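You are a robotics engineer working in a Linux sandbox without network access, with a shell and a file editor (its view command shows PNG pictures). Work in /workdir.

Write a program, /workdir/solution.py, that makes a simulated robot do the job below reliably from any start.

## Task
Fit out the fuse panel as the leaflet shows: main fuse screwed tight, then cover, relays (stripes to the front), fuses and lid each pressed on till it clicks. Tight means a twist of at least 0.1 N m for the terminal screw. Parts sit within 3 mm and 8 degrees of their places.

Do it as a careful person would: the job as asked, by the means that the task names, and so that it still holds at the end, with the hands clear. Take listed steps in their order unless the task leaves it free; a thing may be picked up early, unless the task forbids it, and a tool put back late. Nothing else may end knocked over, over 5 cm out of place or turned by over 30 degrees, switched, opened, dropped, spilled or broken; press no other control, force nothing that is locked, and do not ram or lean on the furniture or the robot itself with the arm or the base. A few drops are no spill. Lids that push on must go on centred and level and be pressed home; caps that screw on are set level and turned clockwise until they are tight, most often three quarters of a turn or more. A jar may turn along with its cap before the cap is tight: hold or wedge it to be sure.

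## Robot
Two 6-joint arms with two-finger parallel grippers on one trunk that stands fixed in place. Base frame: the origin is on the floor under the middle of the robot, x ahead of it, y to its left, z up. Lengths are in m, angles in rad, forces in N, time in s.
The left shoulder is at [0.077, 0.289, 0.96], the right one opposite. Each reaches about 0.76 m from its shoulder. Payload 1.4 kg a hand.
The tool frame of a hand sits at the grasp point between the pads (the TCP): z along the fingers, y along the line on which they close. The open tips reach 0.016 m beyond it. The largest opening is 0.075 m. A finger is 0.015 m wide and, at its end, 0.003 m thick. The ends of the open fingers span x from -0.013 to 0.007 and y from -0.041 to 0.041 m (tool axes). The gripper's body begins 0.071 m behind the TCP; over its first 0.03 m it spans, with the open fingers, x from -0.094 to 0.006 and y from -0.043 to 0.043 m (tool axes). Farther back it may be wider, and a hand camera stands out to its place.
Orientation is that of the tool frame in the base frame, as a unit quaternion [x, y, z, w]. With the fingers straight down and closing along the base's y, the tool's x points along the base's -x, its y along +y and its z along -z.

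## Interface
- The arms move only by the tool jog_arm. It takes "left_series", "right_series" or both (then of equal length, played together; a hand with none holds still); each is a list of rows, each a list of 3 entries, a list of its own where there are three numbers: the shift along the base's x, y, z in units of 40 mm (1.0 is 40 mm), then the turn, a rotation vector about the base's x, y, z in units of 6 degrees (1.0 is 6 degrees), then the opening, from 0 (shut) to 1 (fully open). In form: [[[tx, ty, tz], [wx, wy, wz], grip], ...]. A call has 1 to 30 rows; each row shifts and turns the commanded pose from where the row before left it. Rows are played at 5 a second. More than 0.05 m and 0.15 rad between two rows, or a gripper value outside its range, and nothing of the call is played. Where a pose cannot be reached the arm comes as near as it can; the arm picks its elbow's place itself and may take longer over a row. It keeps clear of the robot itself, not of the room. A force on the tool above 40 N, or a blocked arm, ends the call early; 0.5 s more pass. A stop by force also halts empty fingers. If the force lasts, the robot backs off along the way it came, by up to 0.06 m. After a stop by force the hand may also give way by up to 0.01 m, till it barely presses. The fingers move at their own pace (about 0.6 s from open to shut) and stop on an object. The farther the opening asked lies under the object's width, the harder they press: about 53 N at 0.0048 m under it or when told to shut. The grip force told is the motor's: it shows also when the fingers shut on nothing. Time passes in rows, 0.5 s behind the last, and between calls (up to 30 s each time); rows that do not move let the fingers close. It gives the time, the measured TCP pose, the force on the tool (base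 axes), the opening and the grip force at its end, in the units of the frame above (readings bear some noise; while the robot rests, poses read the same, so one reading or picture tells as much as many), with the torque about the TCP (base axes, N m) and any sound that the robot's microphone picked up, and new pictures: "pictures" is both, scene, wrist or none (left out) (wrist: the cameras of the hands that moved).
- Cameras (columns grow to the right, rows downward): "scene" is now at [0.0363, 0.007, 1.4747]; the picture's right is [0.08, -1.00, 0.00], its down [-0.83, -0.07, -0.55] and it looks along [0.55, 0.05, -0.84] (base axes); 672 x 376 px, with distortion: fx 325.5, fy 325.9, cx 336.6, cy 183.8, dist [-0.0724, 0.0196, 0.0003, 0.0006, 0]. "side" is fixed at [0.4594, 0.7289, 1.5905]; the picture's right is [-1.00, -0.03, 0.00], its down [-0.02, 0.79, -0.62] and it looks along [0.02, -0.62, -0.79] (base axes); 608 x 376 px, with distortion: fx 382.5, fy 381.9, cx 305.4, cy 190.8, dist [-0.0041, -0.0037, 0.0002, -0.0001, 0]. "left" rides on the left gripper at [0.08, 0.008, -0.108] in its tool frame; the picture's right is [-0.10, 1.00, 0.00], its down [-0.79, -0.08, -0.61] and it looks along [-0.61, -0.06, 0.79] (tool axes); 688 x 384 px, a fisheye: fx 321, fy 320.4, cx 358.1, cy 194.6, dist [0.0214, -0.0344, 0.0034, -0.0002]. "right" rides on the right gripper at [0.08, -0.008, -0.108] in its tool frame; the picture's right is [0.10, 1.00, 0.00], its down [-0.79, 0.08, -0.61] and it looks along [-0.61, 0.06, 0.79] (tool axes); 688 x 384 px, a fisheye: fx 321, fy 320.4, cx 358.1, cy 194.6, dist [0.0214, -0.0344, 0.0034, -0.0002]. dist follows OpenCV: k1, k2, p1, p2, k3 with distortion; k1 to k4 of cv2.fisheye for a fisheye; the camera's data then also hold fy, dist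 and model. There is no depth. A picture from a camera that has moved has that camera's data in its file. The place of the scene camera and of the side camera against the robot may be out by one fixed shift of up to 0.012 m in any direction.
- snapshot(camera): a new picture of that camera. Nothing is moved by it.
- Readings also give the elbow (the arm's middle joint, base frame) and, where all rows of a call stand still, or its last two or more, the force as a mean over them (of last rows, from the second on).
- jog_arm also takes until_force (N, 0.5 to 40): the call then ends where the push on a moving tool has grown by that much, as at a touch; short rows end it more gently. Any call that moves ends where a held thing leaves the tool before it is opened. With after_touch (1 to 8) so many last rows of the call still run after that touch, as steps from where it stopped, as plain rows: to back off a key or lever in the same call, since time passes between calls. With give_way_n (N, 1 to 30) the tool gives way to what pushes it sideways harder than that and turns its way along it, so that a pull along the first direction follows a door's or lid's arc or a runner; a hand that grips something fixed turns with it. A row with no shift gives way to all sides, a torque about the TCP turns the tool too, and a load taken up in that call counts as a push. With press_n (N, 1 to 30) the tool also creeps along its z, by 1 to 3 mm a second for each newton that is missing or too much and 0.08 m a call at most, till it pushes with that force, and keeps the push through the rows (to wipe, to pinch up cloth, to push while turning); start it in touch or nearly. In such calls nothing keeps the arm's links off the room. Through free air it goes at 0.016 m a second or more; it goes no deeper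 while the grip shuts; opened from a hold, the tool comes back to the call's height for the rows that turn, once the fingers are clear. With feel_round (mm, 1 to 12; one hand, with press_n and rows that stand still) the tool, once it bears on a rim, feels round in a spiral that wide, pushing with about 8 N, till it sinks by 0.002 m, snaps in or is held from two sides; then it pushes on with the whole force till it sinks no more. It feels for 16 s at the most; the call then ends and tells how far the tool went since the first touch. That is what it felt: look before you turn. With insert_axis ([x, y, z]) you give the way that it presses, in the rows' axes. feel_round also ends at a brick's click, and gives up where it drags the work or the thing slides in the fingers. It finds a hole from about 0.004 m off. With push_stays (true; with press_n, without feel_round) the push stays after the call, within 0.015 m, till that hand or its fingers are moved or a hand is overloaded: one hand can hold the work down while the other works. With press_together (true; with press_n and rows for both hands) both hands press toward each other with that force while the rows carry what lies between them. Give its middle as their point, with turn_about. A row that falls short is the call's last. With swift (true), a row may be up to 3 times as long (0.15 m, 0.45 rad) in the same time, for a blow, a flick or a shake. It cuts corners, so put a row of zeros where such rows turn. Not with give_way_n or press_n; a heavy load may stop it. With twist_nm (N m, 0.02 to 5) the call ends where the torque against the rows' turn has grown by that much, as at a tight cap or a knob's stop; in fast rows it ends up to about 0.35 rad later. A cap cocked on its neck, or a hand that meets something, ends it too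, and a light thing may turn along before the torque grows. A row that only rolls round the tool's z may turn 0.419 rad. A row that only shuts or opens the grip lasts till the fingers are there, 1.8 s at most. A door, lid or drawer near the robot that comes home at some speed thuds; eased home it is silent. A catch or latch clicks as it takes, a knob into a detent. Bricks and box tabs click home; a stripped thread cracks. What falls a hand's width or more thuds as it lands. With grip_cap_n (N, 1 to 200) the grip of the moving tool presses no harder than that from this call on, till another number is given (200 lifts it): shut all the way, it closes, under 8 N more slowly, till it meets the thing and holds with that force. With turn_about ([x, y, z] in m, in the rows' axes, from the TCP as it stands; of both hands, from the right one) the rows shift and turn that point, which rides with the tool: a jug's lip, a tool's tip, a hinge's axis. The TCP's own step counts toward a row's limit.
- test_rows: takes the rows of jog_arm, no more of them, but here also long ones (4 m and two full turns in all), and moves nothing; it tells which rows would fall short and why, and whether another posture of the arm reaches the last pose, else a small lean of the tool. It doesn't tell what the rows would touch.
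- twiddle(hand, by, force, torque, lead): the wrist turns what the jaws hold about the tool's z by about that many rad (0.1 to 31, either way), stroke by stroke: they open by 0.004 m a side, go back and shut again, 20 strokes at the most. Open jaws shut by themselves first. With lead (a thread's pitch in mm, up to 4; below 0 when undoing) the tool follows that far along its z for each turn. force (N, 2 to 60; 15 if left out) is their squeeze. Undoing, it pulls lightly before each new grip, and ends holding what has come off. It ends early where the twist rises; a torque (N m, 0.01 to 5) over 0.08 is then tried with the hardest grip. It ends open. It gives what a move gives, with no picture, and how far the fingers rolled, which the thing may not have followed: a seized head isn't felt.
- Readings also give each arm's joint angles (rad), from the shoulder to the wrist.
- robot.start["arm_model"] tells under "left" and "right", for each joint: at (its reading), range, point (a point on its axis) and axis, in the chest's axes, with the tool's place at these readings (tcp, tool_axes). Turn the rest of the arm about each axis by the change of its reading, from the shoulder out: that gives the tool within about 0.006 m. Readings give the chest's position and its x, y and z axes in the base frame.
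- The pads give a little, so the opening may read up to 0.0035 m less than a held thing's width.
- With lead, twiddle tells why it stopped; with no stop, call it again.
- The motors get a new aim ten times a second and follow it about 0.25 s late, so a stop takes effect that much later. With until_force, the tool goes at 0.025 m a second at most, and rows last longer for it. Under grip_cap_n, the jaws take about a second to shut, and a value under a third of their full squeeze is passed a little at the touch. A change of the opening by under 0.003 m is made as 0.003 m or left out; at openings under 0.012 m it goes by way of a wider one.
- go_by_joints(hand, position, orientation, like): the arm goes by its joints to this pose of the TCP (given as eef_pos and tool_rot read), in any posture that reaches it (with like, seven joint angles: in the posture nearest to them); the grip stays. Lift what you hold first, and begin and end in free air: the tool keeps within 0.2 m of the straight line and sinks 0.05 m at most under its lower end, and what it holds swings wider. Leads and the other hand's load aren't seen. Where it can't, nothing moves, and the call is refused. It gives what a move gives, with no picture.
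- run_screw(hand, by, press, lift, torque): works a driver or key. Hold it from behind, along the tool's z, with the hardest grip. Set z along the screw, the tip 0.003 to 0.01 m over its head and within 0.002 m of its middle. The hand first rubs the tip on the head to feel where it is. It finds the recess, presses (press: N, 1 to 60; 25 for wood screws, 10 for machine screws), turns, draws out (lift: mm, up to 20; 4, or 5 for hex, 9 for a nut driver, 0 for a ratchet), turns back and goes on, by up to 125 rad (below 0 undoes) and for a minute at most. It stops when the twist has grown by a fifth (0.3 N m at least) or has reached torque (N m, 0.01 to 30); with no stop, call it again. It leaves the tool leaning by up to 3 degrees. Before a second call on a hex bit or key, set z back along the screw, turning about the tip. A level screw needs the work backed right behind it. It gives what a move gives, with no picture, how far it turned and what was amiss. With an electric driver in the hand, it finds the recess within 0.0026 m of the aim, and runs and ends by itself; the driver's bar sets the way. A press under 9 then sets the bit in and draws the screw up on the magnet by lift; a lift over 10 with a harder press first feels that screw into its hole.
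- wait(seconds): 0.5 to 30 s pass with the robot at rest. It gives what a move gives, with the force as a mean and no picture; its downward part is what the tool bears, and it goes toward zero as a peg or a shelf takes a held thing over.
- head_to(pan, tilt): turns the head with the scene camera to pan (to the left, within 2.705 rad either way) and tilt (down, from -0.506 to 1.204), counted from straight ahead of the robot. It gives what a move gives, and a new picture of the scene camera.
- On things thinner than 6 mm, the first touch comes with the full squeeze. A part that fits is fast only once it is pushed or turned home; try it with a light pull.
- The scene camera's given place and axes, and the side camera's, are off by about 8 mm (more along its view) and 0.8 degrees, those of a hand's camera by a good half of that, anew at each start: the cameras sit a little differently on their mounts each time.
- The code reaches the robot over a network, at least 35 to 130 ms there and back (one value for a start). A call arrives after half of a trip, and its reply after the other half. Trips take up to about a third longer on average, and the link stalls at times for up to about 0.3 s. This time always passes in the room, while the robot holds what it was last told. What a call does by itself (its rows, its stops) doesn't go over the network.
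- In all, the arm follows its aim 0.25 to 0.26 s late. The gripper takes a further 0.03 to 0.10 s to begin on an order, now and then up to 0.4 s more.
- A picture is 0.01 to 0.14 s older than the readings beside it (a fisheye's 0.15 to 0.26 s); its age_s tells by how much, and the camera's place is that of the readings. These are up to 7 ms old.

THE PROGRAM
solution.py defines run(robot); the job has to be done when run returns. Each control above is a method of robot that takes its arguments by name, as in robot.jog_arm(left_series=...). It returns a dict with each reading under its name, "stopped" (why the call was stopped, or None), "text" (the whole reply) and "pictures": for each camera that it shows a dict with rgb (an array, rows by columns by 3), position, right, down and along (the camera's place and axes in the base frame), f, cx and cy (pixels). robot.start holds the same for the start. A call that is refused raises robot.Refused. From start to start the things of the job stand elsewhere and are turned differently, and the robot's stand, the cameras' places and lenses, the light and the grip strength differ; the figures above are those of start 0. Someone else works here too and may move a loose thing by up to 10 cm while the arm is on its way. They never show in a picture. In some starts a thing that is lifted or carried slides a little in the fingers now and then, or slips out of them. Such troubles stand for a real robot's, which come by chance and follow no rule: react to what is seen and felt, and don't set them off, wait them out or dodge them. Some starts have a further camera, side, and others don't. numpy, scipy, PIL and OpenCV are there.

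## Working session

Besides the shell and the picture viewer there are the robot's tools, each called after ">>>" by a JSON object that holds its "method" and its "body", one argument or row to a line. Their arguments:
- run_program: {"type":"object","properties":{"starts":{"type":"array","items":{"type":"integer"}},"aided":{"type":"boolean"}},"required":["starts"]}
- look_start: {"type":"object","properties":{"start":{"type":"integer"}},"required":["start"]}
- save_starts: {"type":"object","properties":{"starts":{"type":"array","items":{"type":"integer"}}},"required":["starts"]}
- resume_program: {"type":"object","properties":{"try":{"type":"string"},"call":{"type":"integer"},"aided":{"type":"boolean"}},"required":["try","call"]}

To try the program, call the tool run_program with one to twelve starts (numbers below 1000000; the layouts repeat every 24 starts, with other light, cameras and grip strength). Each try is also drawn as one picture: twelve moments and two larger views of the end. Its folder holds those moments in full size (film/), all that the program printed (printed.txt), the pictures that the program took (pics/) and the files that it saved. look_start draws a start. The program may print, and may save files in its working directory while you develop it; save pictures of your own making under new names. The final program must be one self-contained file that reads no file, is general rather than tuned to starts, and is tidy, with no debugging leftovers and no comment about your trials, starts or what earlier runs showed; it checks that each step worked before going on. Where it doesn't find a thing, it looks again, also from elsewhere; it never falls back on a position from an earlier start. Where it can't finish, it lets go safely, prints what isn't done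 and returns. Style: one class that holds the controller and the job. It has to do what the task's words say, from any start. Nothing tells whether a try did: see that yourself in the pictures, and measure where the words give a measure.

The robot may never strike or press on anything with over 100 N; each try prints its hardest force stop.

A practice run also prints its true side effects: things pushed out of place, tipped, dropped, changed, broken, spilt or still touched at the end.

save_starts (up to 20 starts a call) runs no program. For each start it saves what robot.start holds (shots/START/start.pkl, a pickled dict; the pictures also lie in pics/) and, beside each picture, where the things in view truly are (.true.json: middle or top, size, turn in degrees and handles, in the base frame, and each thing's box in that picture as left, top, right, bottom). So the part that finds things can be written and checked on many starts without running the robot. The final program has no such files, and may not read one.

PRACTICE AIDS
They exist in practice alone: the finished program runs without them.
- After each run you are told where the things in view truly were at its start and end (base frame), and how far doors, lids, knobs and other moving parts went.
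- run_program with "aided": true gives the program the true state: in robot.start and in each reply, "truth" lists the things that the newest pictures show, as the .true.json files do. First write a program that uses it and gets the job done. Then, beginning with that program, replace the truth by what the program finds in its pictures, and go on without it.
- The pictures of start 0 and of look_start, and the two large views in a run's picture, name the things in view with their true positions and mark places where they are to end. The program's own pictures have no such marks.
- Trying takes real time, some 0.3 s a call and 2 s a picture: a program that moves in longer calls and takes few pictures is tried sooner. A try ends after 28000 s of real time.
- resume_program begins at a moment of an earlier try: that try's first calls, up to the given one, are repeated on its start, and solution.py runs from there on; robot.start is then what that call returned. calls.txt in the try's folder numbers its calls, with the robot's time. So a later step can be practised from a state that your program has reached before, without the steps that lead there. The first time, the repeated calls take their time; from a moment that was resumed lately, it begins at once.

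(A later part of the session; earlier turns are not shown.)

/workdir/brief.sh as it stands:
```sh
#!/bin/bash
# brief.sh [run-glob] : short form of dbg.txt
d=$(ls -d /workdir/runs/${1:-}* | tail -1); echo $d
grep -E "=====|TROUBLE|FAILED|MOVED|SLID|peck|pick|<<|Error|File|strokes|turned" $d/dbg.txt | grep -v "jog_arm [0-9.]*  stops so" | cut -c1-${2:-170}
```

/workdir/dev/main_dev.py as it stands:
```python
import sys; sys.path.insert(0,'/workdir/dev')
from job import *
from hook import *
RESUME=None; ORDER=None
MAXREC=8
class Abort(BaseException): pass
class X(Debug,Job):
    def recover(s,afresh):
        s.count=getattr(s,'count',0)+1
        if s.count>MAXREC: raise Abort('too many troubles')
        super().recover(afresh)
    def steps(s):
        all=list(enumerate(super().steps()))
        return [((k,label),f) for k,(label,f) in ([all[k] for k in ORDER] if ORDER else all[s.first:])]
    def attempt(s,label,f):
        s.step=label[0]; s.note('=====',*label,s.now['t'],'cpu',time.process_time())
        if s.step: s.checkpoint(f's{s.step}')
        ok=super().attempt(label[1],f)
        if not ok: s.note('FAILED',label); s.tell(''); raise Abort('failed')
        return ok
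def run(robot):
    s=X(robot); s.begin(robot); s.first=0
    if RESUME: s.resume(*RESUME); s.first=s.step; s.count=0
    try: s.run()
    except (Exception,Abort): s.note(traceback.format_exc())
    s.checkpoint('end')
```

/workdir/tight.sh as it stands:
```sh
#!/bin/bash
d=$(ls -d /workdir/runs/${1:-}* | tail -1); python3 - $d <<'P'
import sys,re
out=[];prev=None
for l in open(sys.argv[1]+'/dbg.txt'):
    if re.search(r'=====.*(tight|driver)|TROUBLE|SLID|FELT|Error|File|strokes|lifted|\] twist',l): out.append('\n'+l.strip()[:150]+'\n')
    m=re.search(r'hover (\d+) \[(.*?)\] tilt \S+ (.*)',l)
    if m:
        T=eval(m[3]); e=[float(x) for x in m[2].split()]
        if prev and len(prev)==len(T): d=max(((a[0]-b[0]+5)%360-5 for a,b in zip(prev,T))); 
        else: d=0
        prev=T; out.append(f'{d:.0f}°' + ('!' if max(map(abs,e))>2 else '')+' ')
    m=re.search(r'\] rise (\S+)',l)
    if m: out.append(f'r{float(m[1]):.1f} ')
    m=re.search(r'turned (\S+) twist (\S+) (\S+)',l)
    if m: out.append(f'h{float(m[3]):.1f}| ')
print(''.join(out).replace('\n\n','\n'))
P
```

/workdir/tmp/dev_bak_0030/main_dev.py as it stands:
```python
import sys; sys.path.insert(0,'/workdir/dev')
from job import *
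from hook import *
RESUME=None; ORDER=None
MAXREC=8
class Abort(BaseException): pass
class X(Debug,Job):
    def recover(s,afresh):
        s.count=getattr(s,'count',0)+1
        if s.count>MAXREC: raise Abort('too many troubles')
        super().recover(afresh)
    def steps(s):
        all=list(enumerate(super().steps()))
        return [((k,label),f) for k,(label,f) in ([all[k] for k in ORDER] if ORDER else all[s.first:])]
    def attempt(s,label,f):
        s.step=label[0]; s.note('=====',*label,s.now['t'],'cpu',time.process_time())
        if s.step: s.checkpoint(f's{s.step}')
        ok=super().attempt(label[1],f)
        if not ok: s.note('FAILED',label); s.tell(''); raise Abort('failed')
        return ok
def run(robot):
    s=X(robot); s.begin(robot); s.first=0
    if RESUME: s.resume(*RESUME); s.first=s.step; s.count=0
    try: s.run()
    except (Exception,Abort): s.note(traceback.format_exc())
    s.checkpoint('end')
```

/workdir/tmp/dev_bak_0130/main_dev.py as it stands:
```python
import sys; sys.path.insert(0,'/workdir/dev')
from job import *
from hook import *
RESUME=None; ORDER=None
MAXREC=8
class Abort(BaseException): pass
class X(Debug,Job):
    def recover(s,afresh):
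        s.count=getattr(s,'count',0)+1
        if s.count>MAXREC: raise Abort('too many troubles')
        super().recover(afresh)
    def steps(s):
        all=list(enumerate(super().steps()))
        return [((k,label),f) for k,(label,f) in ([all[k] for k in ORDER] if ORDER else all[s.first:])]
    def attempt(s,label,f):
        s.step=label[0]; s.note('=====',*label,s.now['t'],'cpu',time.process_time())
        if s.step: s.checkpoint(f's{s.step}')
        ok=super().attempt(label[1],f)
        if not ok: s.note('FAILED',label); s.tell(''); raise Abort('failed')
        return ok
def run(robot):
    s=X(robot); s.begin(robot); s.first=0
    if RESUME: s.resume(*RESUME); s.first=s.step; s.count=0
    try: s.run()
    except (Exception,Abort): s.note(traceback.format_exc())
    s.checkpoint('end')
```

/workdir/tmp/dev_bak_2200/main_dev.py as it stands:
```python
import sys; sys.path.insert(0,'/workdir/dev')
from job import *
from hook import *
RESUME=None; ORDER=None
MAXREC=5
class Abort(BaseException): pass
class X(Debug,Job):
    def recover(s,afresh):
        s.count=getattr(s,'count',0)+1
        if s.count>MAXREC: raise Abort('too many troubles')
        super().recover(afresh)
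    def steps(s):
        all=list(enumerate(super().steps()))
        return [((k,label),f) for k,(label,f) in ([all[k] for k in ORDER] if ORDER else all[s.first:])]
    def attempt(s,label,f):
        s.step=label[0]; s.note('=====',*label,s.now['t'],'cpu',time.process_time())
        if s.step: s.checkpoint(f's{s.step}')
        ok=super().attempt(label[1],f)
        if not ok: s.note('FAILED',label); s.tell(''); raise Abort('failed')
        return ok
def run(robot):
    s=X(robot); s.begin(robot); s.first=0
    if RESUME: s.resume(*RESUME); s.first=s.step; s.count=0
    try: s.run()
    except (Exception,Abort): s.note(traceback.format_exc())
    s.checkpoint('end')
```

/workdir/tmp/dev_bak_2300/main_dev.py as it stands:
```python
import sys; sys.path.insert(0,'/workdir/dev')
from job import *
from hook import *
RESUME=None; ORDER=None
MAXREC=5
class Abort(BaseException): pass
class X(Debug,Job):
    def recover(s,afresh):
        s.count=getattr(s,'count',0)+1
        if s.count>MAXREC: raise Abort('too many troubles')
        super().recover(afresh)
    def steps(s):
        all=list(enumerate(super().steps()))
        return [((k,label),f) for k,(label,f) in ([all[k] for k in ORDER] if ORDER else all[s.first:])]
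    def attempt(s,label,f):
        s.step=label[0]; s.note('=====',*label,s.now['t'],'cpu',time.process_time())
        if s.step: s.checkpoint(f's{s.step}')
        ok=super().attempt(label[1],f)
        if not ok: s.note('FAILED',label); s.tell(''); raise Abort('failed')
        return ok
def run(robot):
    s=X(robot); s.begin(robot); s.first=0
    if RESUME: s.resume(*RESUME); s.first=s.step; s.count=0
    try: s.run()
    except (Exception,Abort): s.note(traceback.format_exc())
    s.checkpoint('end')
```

```bash
cd /workdir; sed -i 's/^MAXREC=8/MAXREC=12/' dev/main_dev.py; cp dev/main_dev.py solution.py; rm -rf tmp/dev_bak_0210; cp -r dev tmp/dev_bak_0210
```

```text
(no output)
```

>>> {"method": "run_program", "body": {
  "starts": [76,77,78,79]
}}

```text
start 76: the program ran to its end; ended at 1633 s after 417 calls; force stops 0; side effects: none; picture: runs/070_start76/film.png
truly, at the start (base frame, m): main fuse middle [0.676, -0.053, 0.763], turned -95.0 degrees; green fuse middle [0.475, 0.275, 0.771], turned -90.0 degrees; yellow fuse middle [0.426, 0.311, 0.771], turned -90.0 degrees; red fuse middle [0.427, 0.203, 0.771], turned -90.0 degrees; orange fuse middle [0.475, 0.239, 0.771], turned -90.0 degrees; blue fuse middle [0.427, 0.275, 0.771], turned -90.0 degrees; orange fuse middle [0.474, 0.311, 0.771], turned -90.0 degrees; yellow fuse middle [0.475, 0.203, 0.771], turned -90.0 degrees; green fuse middle [0.427, 0.239, 0.771], turned -90.0 degrees; blue relay middle [0.509, -0.198, 0.773], turned -179.0 degrees; white relay middle [0.455, -0.138, 0.773], turned -89.0 degrees; white relay middle [0.507, -0.138, 0.773], turned -89.0 degrees; brown relay middle [0.457, -0.198, 0.773], turned 1.0 degrees; terminal cover middle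 [0.656, -0.198, 0.755], turned -112.0 degrees; fuse panel lid middle [0.648, 0.348, 0.772], turned -82.0 degrees; stubby screwdriver middle [0.424, -0.319, 0.794], turned -105.0 degrees
truly, at the end (base frame, m): main fuse middle [0.565, -0.053, 0.787], turned -90.0 degrees; green fuse middle [0.475, 0.275, 0.771], turned -90.0 degrees; yellow fuse middle [0.426, 0.311, 0.771], turned -90.0 degrees; red fuse middle [0.427, 0.203, 0.771], turned -90.0 degrees; orange fuse middle [0.475, 0.239, 0.771], turned -90.0 degrees; blue fuse middle [0.427, 0.275, 0.771], turned -90.0 degrees; orange fuse middle [0.474, 0.311, 0.771], turned -90.0 degrees; yellow fuse middle [0.475, 0.203, 0.771], turned -90.0 degrees; green fuse middle [0.427, 0.239, 0.771], turned -90.0 degrees; blue relay middle [0.509, -0.197, 0.773], turned -179.0 degrees; white relay middle [0.455, -0.138, 0.773], turned -89.0 degrees; white relay middle [0.507, -0.138, 0.773], turned -89.0 degrees; brown relay middle [0.457, -0.198, 0.773], turned 1.0 degrees; terminal cover middle [0.533, -0.438, 0.781], turned 102.0 degrees; fuse panel lid middle [0.648, 0.348, 0.772], turned -82.0 degrees; stubby screwdriver middle [0.424, -0.318, 0.794], turned -121.0 degrees
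the cover: the cover has left the fingers
the cover: the fingers did not shut on the cover
the cover: the fingers did not shut on the cover
the cover: the fingers did not shut on the cover
the cover: the fingers did not shut on the cover
the cover: the fingers did not shut on the cover
the cover: the fingers did not shut on the cover

start 77: the program ran to its end; ended at 885 s after 315 calls; force stops 0; side effects: relay is still touched; picture: runs/070_start77/film.png
truly, at the start (base frame, m): main fuse middle [0.627, -0.238, 0.763], turned -62.0 degrees; green fuse middle [0.515, 0.283, 0.771], turned -85.0 degrees; yellow fuse middle [0.464, 0.315, 0.771], turned -85.0 degrees; red fuse middle [0.474, 0.207, 0.771], turned -85.0 degrees; orange fuse middle [0.519, 0.247, 0.771], turned -85.0 degrees; blue fuse middle [0.468, 0.279, 0.771], turned -85.0 degrees; orange fuse middle [0.512, 0.319, 0.771], turned -85.0 degrees; yellow fuse middle [0.522, 0.211, 0.771], turned -85.0 degrees; green fuse middle [0.471, 0.243, 0.771], turned -85.0 degrees; blue relay middle [0.497, -0.332, 0.773], turned 165.0 degrees; white relay middle [0.462, -0.261, 0.773], turned -105.0 degrees; white relay middle [0.513, -0.274, 0.773], turned -105.0 degrees; brown relay middle [0.446, -0.318, 0.773], turned -15.0 degrees; terminal cover middle [0.756, -0.38, 0.755], turned -97.0 degrees; fuse panel lid middle [0.657, 0.276, 0.772], turned -104.0 degrees; fuse holder middle [0.493, 0.263, 0.753], turned -85.0 degrees
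truly, at the end (base frame, m): main fuse middle [0.565, -0.153, 0.787], turned -90.0 degrees; green fuse middle [0.515, 0.283, 0.771], turned -85.0 degrees; yellow fuse middle [0.464, 0.315, 0.771], turned -85.0 degrees; red fuse middle [0.474, 0.207, 0.771], turned -85.0 degrees; orange fuse middle [0.519, 0.247, 0.771], turned -85.0 degrees; blue fuse middle [0.468, 0.279, 0.771], turned -85.0 degrees; orange fuse middle [0.512, 0.319, 0.771], turned -85.0 degrees; yellow fuse middle [0.522, 0.211, 0.771], turned -85.0 degrees; green fuse middle [0.471, 0.243, 0.771], turned -85.0 degrees; blue relay middle [0.591, -0.065, 0.806], turned -90.0 degrees; white relay middle [0.449, -0.257, 0.773], turned -118.0 degrees; white relay middle [0.494, -0.281, 0.773], turned -118.0 degrees; brown relay middle [0.421, -0.309, 0.773], turned -28.0 degrees; terminal cover middle [0.565, -0.153, 0.785], turned -90.0 degrees; fuse panel lid middle [0.657, 0.276, 0.772], turned -104.0 degrees; main fuse holder middle [0.638, -0.261, 0.75], turned -63.0 degrees
a blue relay: the panel does not show where it should
a blue relay: the panel does not show where it should
a blue relay: the panel does not show where it should
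a blue relay: the panel does not show where it should
a blue relay: the panel does not show where it should
a blue relay: the panel does not show where it should
a blue relay: the panel does not show where it should

start 78: the program ran to its end; ended at 1020 s after 408 calls; force stops 0; side effects: none; picture: runs/070_start78/film.png
truly, at the start (base frame, m): main fuse middle [0.638, -0.205, 0.763], turned -121.0 degrees; green fuse middle [0.417, 0.275, 0.771], turned -105.0 degrees; yellow fuse middle [0.38, 0.323, 0.771], turned -105.0 degrees; red fuse middle [0.352, 0.218, 0.771], turned -105.0 degrees; orange fuse middle [0.407, 0.241, 0.771], turned -105.0 degrees; blue fuse middle [0.37, 0.288, 0.771], turned -105.0 degrees; orange fuse middle [0.426, 0.31, 0.771], turned -105.0 degrees; yellow fuse middle [0.398, 0.206, 0.771], turned -105.0 degrees; green fuse middle [0.361, 0.253, 0.771], turned -105.0 degrees; blue relay middle [0.444, -0.253, 0.773], turned 161.0 degrees; white relay middle [0.415, -0.179, 0.773], turned -109.0 degrees; white relay middle [0.464, -0.196, 0.773], turned -109.0 degrees; brown relay middle [0.395, -0.235, 0.773], turned -19.0 degrees; terminal cover middle [0.638, -0.348, 0.755], turned -94.0 degrees; fuse panel lid middle [0.553, 0.317, 0.772], turned -83.0 degrees; fuse holder middle [0.389, 0.264, 0.753], turned -105.0 degrees
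truly, at the end (base frame, m): green fuse middle [0.539, 0.122, 0.775], turned -90.0 degrees; yellow fuse middle [0.491, 0.06, 0.775], turned -90.0 degrees; red fuse middle [0.539, 0.06, 0.775], turned -90.0 degrees; orange fuse middle [0.491, 0.091, 0.775], turned -90.0 degrees; blue fuse middle [0.491, 0.122, 0.775], turned -90.0 degrees; orange fuse middle [0.539, 0.029, 0.775], turned -90.0 degrees; yellow fuse middle [0.539, 0.091, 0.775], turned -90.0 degrees; green fuse middle [0.491, 0.029, 0.775], turned -90.0 degrees; blue relay middle [0.539, -0.014, 0.778], turned -90.0 degrees; white relay middle [0.491, -0.014, 0.778], turned -90.0 degrees; white relay middle [0.539, -0.06, 0.778], turned -89.0 degrees; brown relay middle [0.491, -0.06, 0.778], turned -90.0 degrees; terminal cover middle [0.515, -0.103, 0.785], turned -90.0 degrees; fuse panel lid middle [0.515, 0.01, 0.794], turned -90.0 degrees; fuse holder middle [0.389, 0.264, 0.753], turned -105.0 degrees; stubby screwdriver middle [0.557, -0.422, 0.794], turned -54.0 degrees
a brown relay: the relay 11 has left the fingers
The fuse panel is fitted out.

start 79: the program ran to its end; ended at 1135 s after 456 calls; force stops 1, the hardest at 40 N; side effects: none; picture: runs/070_start79/film.png
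truly, at the start (base frame, m): main fuse middle [0.686, -0.18, 0.763], turned -115.0 degrees; green fuse middle [0.475, 0.288, 0.771], turned -103.0 degrees; yellow fuse middle [0.436, 0.334, 0.771], turned -103.0 degrees; red fuse middle [0.413, 0.228, 0.771], turned -103.0 degrees; orange fuse middle [0.467, 0.253, 0.771], turned -103.0 degrees; blue fuse middle [0.428, 0.299, 0.771], turned -103.0 degrees; orange fuse middle [0.483, 0.323, 0.771], turned -103.0 degrees; yellow fuse middle [0.459, 0.218, 0.771], turned -103.0 degrees; green fuse middle [0.42, 0.264, 0.771], turned -103.0 degrees; blue relay middle [0.47, -0.269, 0.773], turned 153.0 degrees; white relay middle [0.451, -0.192, 0.773], turned -117.0 degrees; white relay middle [0.497, -0.215, 0.773], turned -117.0 degrees; brown relay middle [0.424, -0.245, 0.773], turned -27.0 degrees; terminal cover middle [0.732, -0.329, 0.755], turned -112.0 degrees; fuse panel lid middle [0.65, 0.319, 0.772], turned -108.0 degrees; fuse holder middle [0.448, 0.276, 0.753], turned -103.0 degrees
truly, at the end (base frame, m): main fuse middle [0.565, -0.153, 0.787], turned -90.0 degrees; green fuse middle [0.589, 0.072, 0.775], turned -90.0 degrees; yellow fuse middle [0.541, 0.01, 0.775], turned -90.0 degrees; red fuse middle [0.589, 0.01, 0.775], turned -90.0 degrees; orange fuse middle [0.541, 0.041, 0.775], turned -90.0 degrees; blue fuse middle [0.541, 0.072, 0.775], turned -90.0 degrees; orange fuse middle [0.589, -0.021, 0.775], turned -90.0 degrees; yellow fuse middle [0.589, 0.041, 0.775], turned -90.0 degrees; green fuse middle [0.541, -0.021, 0.775], turned -90.0 degrees; blue relay middle [0.589, -0.064, 0.778], turned -90.0 degrees; white relay middle [0.54, -0.064, 0.778], turned -90.0 degrees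; white relay middle [0.589, -0.11, 0.778], turned -90.0 degrees; brown relay middle [0.541, -0.11, 0.778], turned -90.0 degrees; terminal cover middle [0.565, -0.153, 0.785], turned -90.0 degrees; fuse panel lid middle [0.565, -0.04, 0.794], turned -90.0 degrees; stubby screwdriver middle [0.522, -0.406, 0.794], turned -96.0 degrees
a red fuse: the fuse 13 has left the fingers
The fuse panel is fitted out.
```

```bash
cd /workdir; for s in 76 77; do ./brief.sh 070_start$s 200 | grep -v "turned 98" | awk '/===== 7 /{f=1} f' | head -60; done
```

```text
[189] ===== 7 the cover 526.50 cpu 60.68
[190] pick cover right tilt 35.00 heading -21.92 margin 0.17
[196]    << jog_arm 541.50 stopped in row 9 (right hand): the held thing left the tool; the commanded pose is now the measured one stopped in row 9 (right hand): the held thing left the tool; the comm
[197] TROUBLE the cover the cover has left the fingers 
[206] pick cover right tilt 30.00 heading -45.00 margin 0.57
[213] SLID [-0.42  0.06  2.36] [-0.02 -0.01 -0.02]
[214]    << jog_arm 623.60 stopped in row 7 (right hand): the force on the tool changed by as much as was asked; the commanded pose now lies on the row's line, as far along as the tool got stopped in 
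[219] pick cover right tilt 52.50 heading 81.19 margin 0.31
[231] pick cover right tilt -37.50 heading -98.12 margin 0.22
[238]    << jog_arm 747.10 stopped in row 7 (right hand): the force on the tool changed by as much as was asked; the commanded pose now lies on the row's line, as far along as the tool got stopped in 
[243] pick cover right tilt -37.50 heading -125.42 margin 0.14
[250]    << jog_arm 808.40 stopped in row 7 (right hand): the force on the tool changed by as much as was asked; the commanded pose now lies on the row's line, as far along as the tool got stopped in 
[255] pick cover right tilt 62.50 heading 54.60 margin 0.46
[260] TROUBLE the cover the fingers did not shut on the cover 
[266] pick cover right tilt 62.50 heading 54.66 margin 0.46
[271] TROUBLE the cover the fingers did not shut on the cover 
[277] pick cover right tilt 62.50 heading 54.72 margin 0.46
[283] SLID [ -0.02   0.88 -19.36] [ 0.00 -0.02  0.01]
[284]    << jog_arm 982.30 stopped in row 4 (right hand): the force on the tool changed by as much as was asked; the commanded pose now lies on the row's line, as far along as the tool got stopped in 
[289] pick cover right tilt -27.50 heading -103.62 margin 0.34
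[302] pick cover right tilt 57.50 heading 17.85 margin 0.93
[315] pick cover right tilt -27.50 heading -112.44 margin 0.50
[327] pick cover right tilt 57.50 heading 12.81 margin 0.92
[339] pick cover right tilt -27.50 heading -110.78 margin 0.46
[351] pick cover right tilt 57.50 heading 12.64 margin 0.91
[363] pick cover right tilt -27.50 heading -111.69 margin 0.48
[376] pick cover right tilt 62.50 heading 12.93 margin 0.77
[381] TROUBLE the cover the fingers did not shut on the cover 
[387] pick cover right tilt 62.50 heading 12.23 margin 0.76
[392] TROUBLE the cover the fingers did not shut on the cover 
[401] pick cover right tilt 62.50 heading 12.96 margin 0.77
[406] TROUBLE the cover the fingers did not shut on the cover 
[412] pick cover right tilt 62.50 heading 12.14 margin 0.75
[417] TROUBLE the cover the fingers did not shut on the cover 
[417] FAILED (7, 'the cover')
  File "solution.py", line 24, in run
  File "/workdir/dev/job.py", line 1076, in run
  File "solution.py", line 19, in attempt
    if not ok: s.note('FAILED',label); s.tell(''); raise Abort('failed')
[184] ===== 7 the cover 499.10 cpu 56.33
[185] pick cover right tilt 57.00 heading -7.18 margin 0.41
[194] peck [0.00 0.00] [0.00 0.00] [ 1.85 -0.57 14.79] 
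[199]    << jog_arm 526.00  heard: snap
[202] ===== 8 a blue relay 530.00 cpu 59.29
[203] pick relay 01 right tilt 60.00 heading -15.35 margin 0.50
[211] TROUBLE a blue relay the panel does not show where it should 
[215] peck [0.00 0.00] [0.00 0.00] [ 0.25 -1.76  2.66] 
[218] pick relay 01 right tilt 60.00 heading -16.77 margin 0.49
[226] TROUBLE a blue relay the panel does not show where it should 
[233] peck [0.00 0.00] [0.00 0.00] [0.28 0.02 2.06] 
[238] pick relay 01 right tilt 60.00 heading -17.69 margin 0.48
[246] TROUBLE a blue relay the panel does not show where it should 
[250] peck [0.00 0.00] [0.00 0.00] [-0.39 -1.51  2.39] 
[253] pick relay 01 right tilt 60.00 heading -21.27 margin 0.47
[261] TROUBLE a blue relay the panel does not show where it should 
[265] peck [0.00 0.00] [0.00 0.00] [ 0.62 -2.00  3.37] 
[268] pick relay 01 right tilt 60.00 heading -21.96 margin 0.46
[276] TROUBLE a blue relay the panel does not show where it should 
[284] peck [0.00 0.00] [0.00 0.00] [-0.44 -1.20  0.88] 
[290] pick relay 01 right tilt 60.00 heading -25.32 margin 0.44
[298] TROUBLE a blue relay the panel does not show where it should 
[302] peck [0.00 0.00] [0.00 0.00] [0.51 1.64 9.73] 
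[303] peck [0.00 0.00] [-0.35 -1.00] [0.71 3.72 9.72] 
[304] peck [ 0.00 -0.75] [-0.85 -2.00] [ 0.16 -3.40  0.27] 
[307] pick relay 01 right tilt 60.00 heading -28.33 margin 0.44
[315] TROUBLE a blue relay the panel does not show where it should 
[315] FAILED (8, 'a blue relay')
  File "solution.py", line 24, in run
  File "/workdir/dev/job.py", line 1076, in run
  File "solution.py", line 19, in attempt
    if not ok: s.note('FAILED',label); s.tell(''); raise Abort('failed')
```

```bash
cd /workdir; for s in 78 79; do ./brief.sh 070_start$s 200 | grep -E "TROUBLE|SLID|MOVED|stopped|FAILED" | grep -v "torque against" | head -30; ./tight.sh 070_start$s; done; for s in 76 77; do ./brief.sh 070_start$s 200 | grep -E "SLID|MOVED"; done
```

```text
[107]    << jog_arm 288.20 stopped in row 16 (right hand): the torque grew by the amount asked; the commanded pose is now the measured one stopped in row 16 (right hand): the torque grew by the amount
[167]    << jog_arm 466.40 stopped in row 5 (right hand): the torque grew by the amount asked; the commanded pose is now the measured one stopped in row 5 (right hand): the torque grew by the amount a
[186] SLID [ 0.15 -0.03  3.46] [0.00 0.08 0.02]
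[241]    << jog_arm 605.40 stopped in row 6 (right hand): the held thing left the tool; the commanded pose is now the measured one stopped in row 6 (right hand): the held thing left the tool; the comm
[242] TROUBLE a brown relay the relay 11 has left the fingers 

[16] lifted t 35.30 tip [ 125.63 -217.66   -0.46] F [ 1.20 -0.40 -1.80] M [ 0.01  0.00 -0.01] open 18.20 17.10
[27] lifted t 55.30 tip [  77.48 -252.93    3.49] F [-1.50 -0.40 -0.90] M [-0.01  0.01 -0.01] open 9.60 56.00
r4.6 
[41] lifted t 82.70 tip [ 115.04 -276.97    3.17] F [ 0.10  0.00 -1.30] M [-0.02 -0.01  0.00] open 9.60 56.00
r4.6 
[47] ===== 4 tightening screw 0 95.90 cpu 14.85
[53] lifted t 121.10 tip [  45.79 -436.90   71.95] F [-0.70  0.40 -1.70] M [-0.03 -0.04 -0.04] open 33.30 55.50
[54] strokes 128.00 from 73.25
0°! 0° r5.6 h-4.3| 0° r5.6 h-4.4| 0° r5.2 h-4.7| 0° r5.2 h-3.9| 0° r5.0 h-4.9| 0° r4.8 h-3.9| 0° r4.6 h-4.5| 0° r4.2 h-4.3| 0° r3.8 h-4.4| 0° r3.6 h-4.5| 0° r3.8 h-1.7| 0° r3.8 h-4.3| 0° r3.2 h-4.0| 0° r3.0 h-4.4| 0° r2.8 h-4.2| 0° r2.8 h-4.5| 0° r2.6 h-4.1| 0° r2.4 h-4.3| 0° r2.2 h-4.2| 0° r2.0 h-4.8| 0° r1.8 h-4.1| 0° r1.6 h-3.3| 0° r1.6 h-4.5| 0° r1.4 h-3.6| 
[108] twist 0.13 -0.0046 []
[109] twist 0.23 -0.0046 []
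[110] twist 0.28 -0.0044 []
[111] twist 0.30 -0.0041 []
[112] lifted []
[112] ===== 5 tightening screw 1 294.80 cpu 39.12
[113] strokes 128.00 from 75.69
0° r5.8 h-4.5| 0° r5.2 h-4.8| 0° r5.6 h-4.3| 0° r5.6 h-5.0| 0° r5.2 h-4.8| 0° r4.8 h-5.1| 0° r4.8 h-4.6| 0° r4.2 h-4.9| 0° r4.4 h-2.3| 0° r4.0 h-2.7| 0° r4.0 h-4.5| 0° r3.6 h-4.2| 0° r3.2 h-4.6| 0° r3.2 h-4.8| 0° r2.8 h-4.6| 0° r2.6 h-4.7| 0° r2.4 h-2.7| 0° r2.4 h-5.1| 0° r1.6 h-4.7| 0° r1.6 h-4.8| 0° r1.6 h-5.1| 0° r1.4 h-4.5| 0° r1.0 h-5.2| 0° r1.0 h-4.8| 0° r0.6 h-3.5| 
[168] twist -0.0197 -0.0040 []
[169] twist 0.18 -0.0041 []
[170] twist 0.25 -0.0042 []
[171] twist 0.36 -0.0041 []
[172] lifted []
[172] ===== 6 putting the screwdriver back 472.90 cpu 53.87
[185] lifted t 502.80 tip [ 128.30 -358.65    7.78] F [ 3.60 -1.20 -0.80] M [ 0.02 -0.01 -0.03] open 28.90 19.10
[186] SLID [ 0.15 -0.03  3.46] [0.00 0.08 0.02]
[199] lifted t 529.10 tip [ -70.13 -265.46   27.89] F [-0.60 -0.20 -2.20] M [-0.03 -0.03 -0.04] open 27.60 19.20
[213] lifted t 556.90 tip [ -48.79 -208.95   25.83] F [ 0.00  0.40 -1.30] M [-0.01 -0.03  0.00] open 27.60 19.10
[226] lifted t 578.80 tip [ -99.35 -190.75   27.05] F [ 0.20  0.00 -1.40] M [ 0.00 -0.03  0.04] open 27.60 18.70
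[240] lifted t 602.70 tip [-120.85 -246.50   25.95] F [-0.20  0.20 -1.50] M [ 0.01 -0.03 -0.02] open 27.60 20.30
[242] TROUBLE a brown relay the relay 11 has left the fingers
[256] lifted t 700.40 tip [-117.68 -202.94   24.63] F [ 0.90  0.30 -1.90] M [ 0.00 -0.05  0.03] open 27.60 19.50
[269] lifted t 755.00 tip [  20.04 -221.07   11.06] F [ 0.10 -0.20 -1.30] M [-0.01 -0.02  0.01] open 27.30 18.70
[290] lifted t 806.70 tip [-97.55 265.55  23.70] F [ 0.10  0.00 -1.60] M [ 0.04 -0.04  0.03] open 8.30 19.40
[303] lifted t 828.50 tip [-117.29  194.77   25.20] F [-0.50  0.00 -1.00] M [ 0.02  0.01 -0.02] open 8.30 19.30
[316] lifted t 850.50 tip [-163.29  205.84   25.38] F [-0.40  0.60  0.00] M [-0.01  0.00  0.01] open 8.60 19.60
[329] lifted t 873.40 tip [-87.64 299.13  25.21] F [-0.30  0.70 -0.80] M [-0.02 -0.02  0.00] open 8.30 18.60
[343] lifted t 899.80 tip [-142.41  277.21   25.31] F [-0.10 -0.20 -1.30] M [ 0.01 -0.01  0.02] open 8.30 18.90
[356] lifted t 921.30 tip [-106.65  230.39   26.49] F [ 0.60  0.10 -1.30] M [-0.02 -0.04 -0.04] open 8.30 18.30
[369] lifted t 943.50 tip [-131.74  311.19   24.74] F [-0.50 -0.50 -0.40] M [-0.01 -0.03  0.03] open 8.30 18.60
[383] lifted t 968.20 tip [-151.55  242.35   24.01] F [ 1.00 -0.60 -1.50] M [-0.02 -0.04  0.00] open 8.30 18.60
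[398] lifted t 996.30 tip [ 37.05 309.22  33.85] F [ 0.50 -0.40 -3.60] M [ 0.00 -0.04 -0.02] open 69.70 55.30

[120]    << jog_arm 307.80 stopped in row 18 (right hand): the torque grew by the amount asked; the commanded pose is now the measured one stopped in row 18 (right hand): the torque grew by the amount
[125]    << jog_arm 316.80 stopped in row 6 (right hand): the torque grew by the amount asked; the commanded pose is now the measured one stopped in row 6 (right hand): the torque grew by the amount a
[137]    << jog_arm 345.20 stopped in row 5 (right hand): the torque grew by the amount asked; the commanded pose is now the measured one stopped in row 5 (right hand): the torque grew by the amount a
[189]    << jog_arm 504.00 stopped in row 11 (right hand): the torque grew by the amount asked; the commanded pose is now the measured one stopped in row 11 (right hand): the torque grew by the amount
[255] SLID [-0.08  0.01 -4.33] [ 0.01 -0.03 -0.00]
[297]    << jog_arm 728.90 stopped in row 3 (left hand): the force on the tool passed its limit at 40 N (the readings are from after the stop); the commanded pose is now the measured one heard: snap |
[320]    << jog_arm 773.90 stopped in row 8 (left hand): the held thing left the tool; the commanded pose is now the measured one stops so far: 1, the hardest at 40 N | stopped in row 8 (left hand): t
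[321] TROUBLE a red fuse the fuse 13 has left the fingers 
[337] SLID [-0.15  0.26 -3.68] [0.03 0.01 0.02]
[338]    << jog_arm 860.90 stopped in row 6 (right hand): the force on the tool changed by as much as was asked; the commanded pose now lies on the row's line, as far along as the tool got stops so fa

[18] lifted t 42.00 tip [ 128.60 -136.32    0.63] F [-0.80  0.20 -1.20] M [ 0.03 -0.01 -0.02] open 32.00 16.80
[27] lifted t 58.20 tip [  1.78 -48.64  14.96] F [-2.90 -0.80 -0.90] M [ 0.01 -0.02 -0.01] open 18.40 18.40
[40] lifted t 80.20 tip [  80.76 -185.75    3.99] F [ 0.40 -0.10 -0.60] M [ 0.00  0.00 -0.01] open 9.50 55.80
r4.6 
[53] lifted t 106.80 tip [ 120.15 -202.73    3.71] F [ 0.90  0.30 -1.30] M [-0.01  0.05 -0.02] open 9.40 56.00
r4.4 
[59] ===== 4 tightening screw 0 120.20 cpu 17.97
[65] lifted t 140.80 tip [ -33.85 -361.74   73.09] F [-0.30 -0.60 -1.30] M [-0.01  0.00  0.02] open 30.80 55.70
[66] strokes 120.00 from 65.23
0° r5.6 h-2.9| 0° r5.4 h-4.2| 0° r5.0 h-3.8| 0° r5.4 h-3.8| 0° r4.8 h-3.1| 0° r4.6 h-3.4| 0° r4.4 h-3.5| 0°! r4.4 h-4.0| 0° r3.8 h-4.0| 0° r4.0 h-3.2| 0° r3.8 h-3.3| 0°! r4.0 h-4.4| 0° r3.4 h-3.6| 0° r3.4 h-4.5| 0° r3.2 h-3.0| 0° r2.8 h-4.1| 0°! 0° r2.8 h-4.1| 0° r2.6 h-3.6| 0° r2.2 h-3.8| 0° r2.0 h-3.4| 0° r1.8 h-4.1| 0°! 0° r1.8 h-3.6| 0°! r1.8 h-3.7| 0° r1.6 h-2.4| 
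[121] twist 0.18 -0.0041 []
[122] twist 0.17 -0.0041 []
[123] twist 0.25 -0.0040 []
0° r1.4 h-2.5| 
[126] twist 0.0178 -0.0042 []
[127] twist 0.32 -0.0041 []
[128] lifted []
[128] ===== 5 tightening screw 1 321.00 cpu 40.08
[129] strokes 128.00 from 66.81
0° r5.6 h-3.4| 0° r5.2 h-0.1| 
[138] twist 0.0212 0.0025 []
[139] twist 0.0060 0.0018 []
[140] twist 0.0217 0.0018 []
[141] twist 0.0191 0.0018 []
0° r5.4 h-3.2| 0° r5.2 h-3.9| 0° r5.0 h-4.1| 0° r4.6 h-3.7| 0° r4.4 h-3.9| 0° r4.0 h-3.3| 0° r4.0 h-3.1| 0° r3.6 h-4.1| 0° r3.4 h-3.3| 0° r3.0 h-3.2| 0° r3.2 h-3.5| 0° r2.8 h-2.7| 0° r2.8 h-3.1| 0° r2.6 h-3.5| 0° r2.4 h-3.1| 0° r2.4 h-3.7| 0° r2.2 h-2.7| 0° r1.8 h-3.5| 0° r1.8 h-3.3| 0° r1.6 h-3.5| 0° r1.2 h-3.6| 0° r1.2 h-3.5| 0° r1.2 h-3.8| 0° r0.8 h-2.6| 
[190] twist 0.0979 -0.0035 []
[191] twist 0.19 -0.0038 []
[192] twist 0.22 -0.0034 []
[193] twist 0.25 -0.0036 []
[194] twist 0.29 -0.0037 []
[195] lifted []
[195] ===== 6 putting the screwdriver back 511.80 cpu 54.26
[208] lifted t 537.00 tip [ 171.00 -290.10    7.85] F [-3.20  0.20 -0.20] M [ 0.01 -0.02  0.00] open 29.00 19.70
[223] lifted t 570.50 tip [ -93.12 -228.54   29.45] F [ 1.00  0.00 -1.40] M [ 0.00 -0.06 -0.01] open 27.50 19.20
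[240] lifted t 610.80 tip [ -65.97 -177.84   28.39] F [ 2.00  1.10 -1.60] M [ 0.00 -0.04 -0.02] open 27.50 19.50
[254] lifted t 634.60 tip [-113.30 -153.77   28.06] F [ 0.60 -0.20 -1.40] M [ 0.01 -0.02  0.00] open 27.40 18.30
[255] SLID [-0.08  0.01 -4.33] [ 0.01 -0.03 -0.00]
[270] lifted t 662.70 tip [-140.27 -204.75   27.09] F [-0.40  0.70 -0.10] M [ 0.01 -0.03 -0.07] open 27.40 18.50
[291] lifted t 716.00 tip [-90.56 330.89  26.63] F [-0.30 -0.20  0.00] M [0.02 0.01 0.03] open 8.50 18.40
[305] lifted t 740.40 tip [-104.51  257.24   25.82] F [-1.80 -0.30  0.20] M [ 0.04 -0.02  0.04] open 8.50 19.50
[319] lifted t 770.90 tip [-151.41  268.59   26.90] F [-0.10 -0.20 -0.90] M [ 0.00  0.01 -0.02] open 8.50 18.80
[321] TROUBLE a red fuse the fuse 13 has left the fingers
[336] lifted t 851.00 tip [-194.24  182.19   -1.54] F [ 1.70  1.00 -0.60] M [ 0.03  0.00 -0.03] open 27.70 18.10
[337] SLID [-0.15  0.26 -3.68] [0.03 0.01 0.02]
[349] lifted t 904.80 tip [-157.89  -12.11   -7.63] F [ 0.10 -0.10 -0.50] M [-0.02 -0.05 -0.03] open 28.30 17.80
[361] lifted t 933.00 tip [-89.80 328.62  25.53] F [-0.30  0.10 -1.90] M [-0.01 -0.04 -0.01] open 8.50 19.30
[374] lifted t 965.20 tip [-80.70 362.81  26.54] F [ 0.00 -1.00 -1.10] M [0.00 0.00 0.02] open 8.30 18.80
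[388] lifted t 997.00 tip [-135.28  339.71   24.48] F [-0.10 -0.40 -1.60] M [ 0.03 -0.02 -0.02] open 8.50 18.30
[402] lifted t 1020.00 tip [-96.22 292.07  27.51] F [-0.60  0.70  0.10] M [-0.01 -0.05  0.01] open 8.50 17.60
[416] lifted t 1045.40 tip [-128.26  371.69   26.41] F [ 1.00  0.50 -0.30] M [-0.02 -0.02  0.00] open 8.50 18.80
[431] lifted t 1074.40 tip [-143.76  302.09   26.86] F [ 0.40 -0.30 -1.30] M [ 0.00 -0.01 -0.02] open 8.50 19.10
[446] lifted t 1107.70 tip [ 82.62 358.21  32.06] F [ 0.10 -0.40 -1.80] M [0.00 0.01 0.03] open 69.50 56.50

[22] MOVED main fuse [ 3.99  3.14 -0.06] 8.72
[213] SLID [-0.42  0.06  2.36] [-0.02 -0.01 -0.02]
[283] SLID [ -0.02   0.88 -19.36] [ 0.00 -0.02  0.01]
```

```bash
cd /workdir; ls; ls dev tmp | head -100; wc -l dev/*.py; ls runs | tail -12
```

```text
brief.sh
build.py
dev
final.py
last.sh
pics
runs
shots
solution.py
start0
tight.sh
tmp
dev:
__pycache__
arm.py
core.py
ctl.py
est.py
exp_bed.py
exp_drop.py
exp_fall.py
exp_look.py
hook.py
io_.py
job.py
kin.py
main_dev.py
measure.py
models.py
probe_replay.py
viz.py

tmp:
S.npy
__pycache__
a.png
a58.png
a59.png
all.py
b.png
b041.png
b045.png
ba.py
ba2.py
ba3.py
ba4.py
ba5.py
br.py
bun2.py
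c.png
cache_066_start28_42.pkl
cache_066_start51_122.pkl
cache_066_start51_71.pkl
cache_066_start73_76.pkl
cmd.py
creep.py
crop.py
d1.txt
d2.txt
dev_bak_0030
dev_bak_0130
dev_bak_0210
dev_bak_0820
dev_bak_0920
dev_bak_1100
dev_bak_1300
dev_bak_1610
dev_bak_2010
dev_bak_2130
dev_bak_2200
dev_bak_2300
drv.pkl
drv_at.pkl
dry.py
dry2.py
dry3.py
dry4.py
dseam.py
dslide.py
dtest.py
dtest2.py
dz.py
e1.py
e2.py
e3.py
e4.py
e5.py
ed.py
eyes.pkl
fallen.pkl
fd.py
ff.py
ff2.py
ff3.py
ff4.py
fit_cover.pkl
fit_fuse.pkl
fit_lid.pkl
fit_mf.pkl
fit_relay.pkl
fp.py
fp2.py
fp3.py
fp4.py
fric.py
fs.py
holdb.pkl
holdb.py
holdc.py
holde.py
holdset.pkl
holdset.py
    52 dev/arm.py
   599 dev/core.py
   335 dev/ctl.py
    42 dev/est.py
    24 dev/exp_bed.py
    53 dev/exp_drop.py
    53 dev/exp_fall.py
    19 dev/exp_look.py
    65 dev/hook.py
     5 dev/io_.py
  1083 dev/job.py
    70 dev/kin.py
    26 dev/main_dev.py
    57 dev/measure.py
   118 dev/models.py
    14 dev/probe_replay.py
    33 dev/viz.py
  2648 total
068_start28
068_start32
068_start51
068_start73
069_start28
069_start32
069_start51
069_start73
070_start76
070_start77
070_start78
070_start79
```

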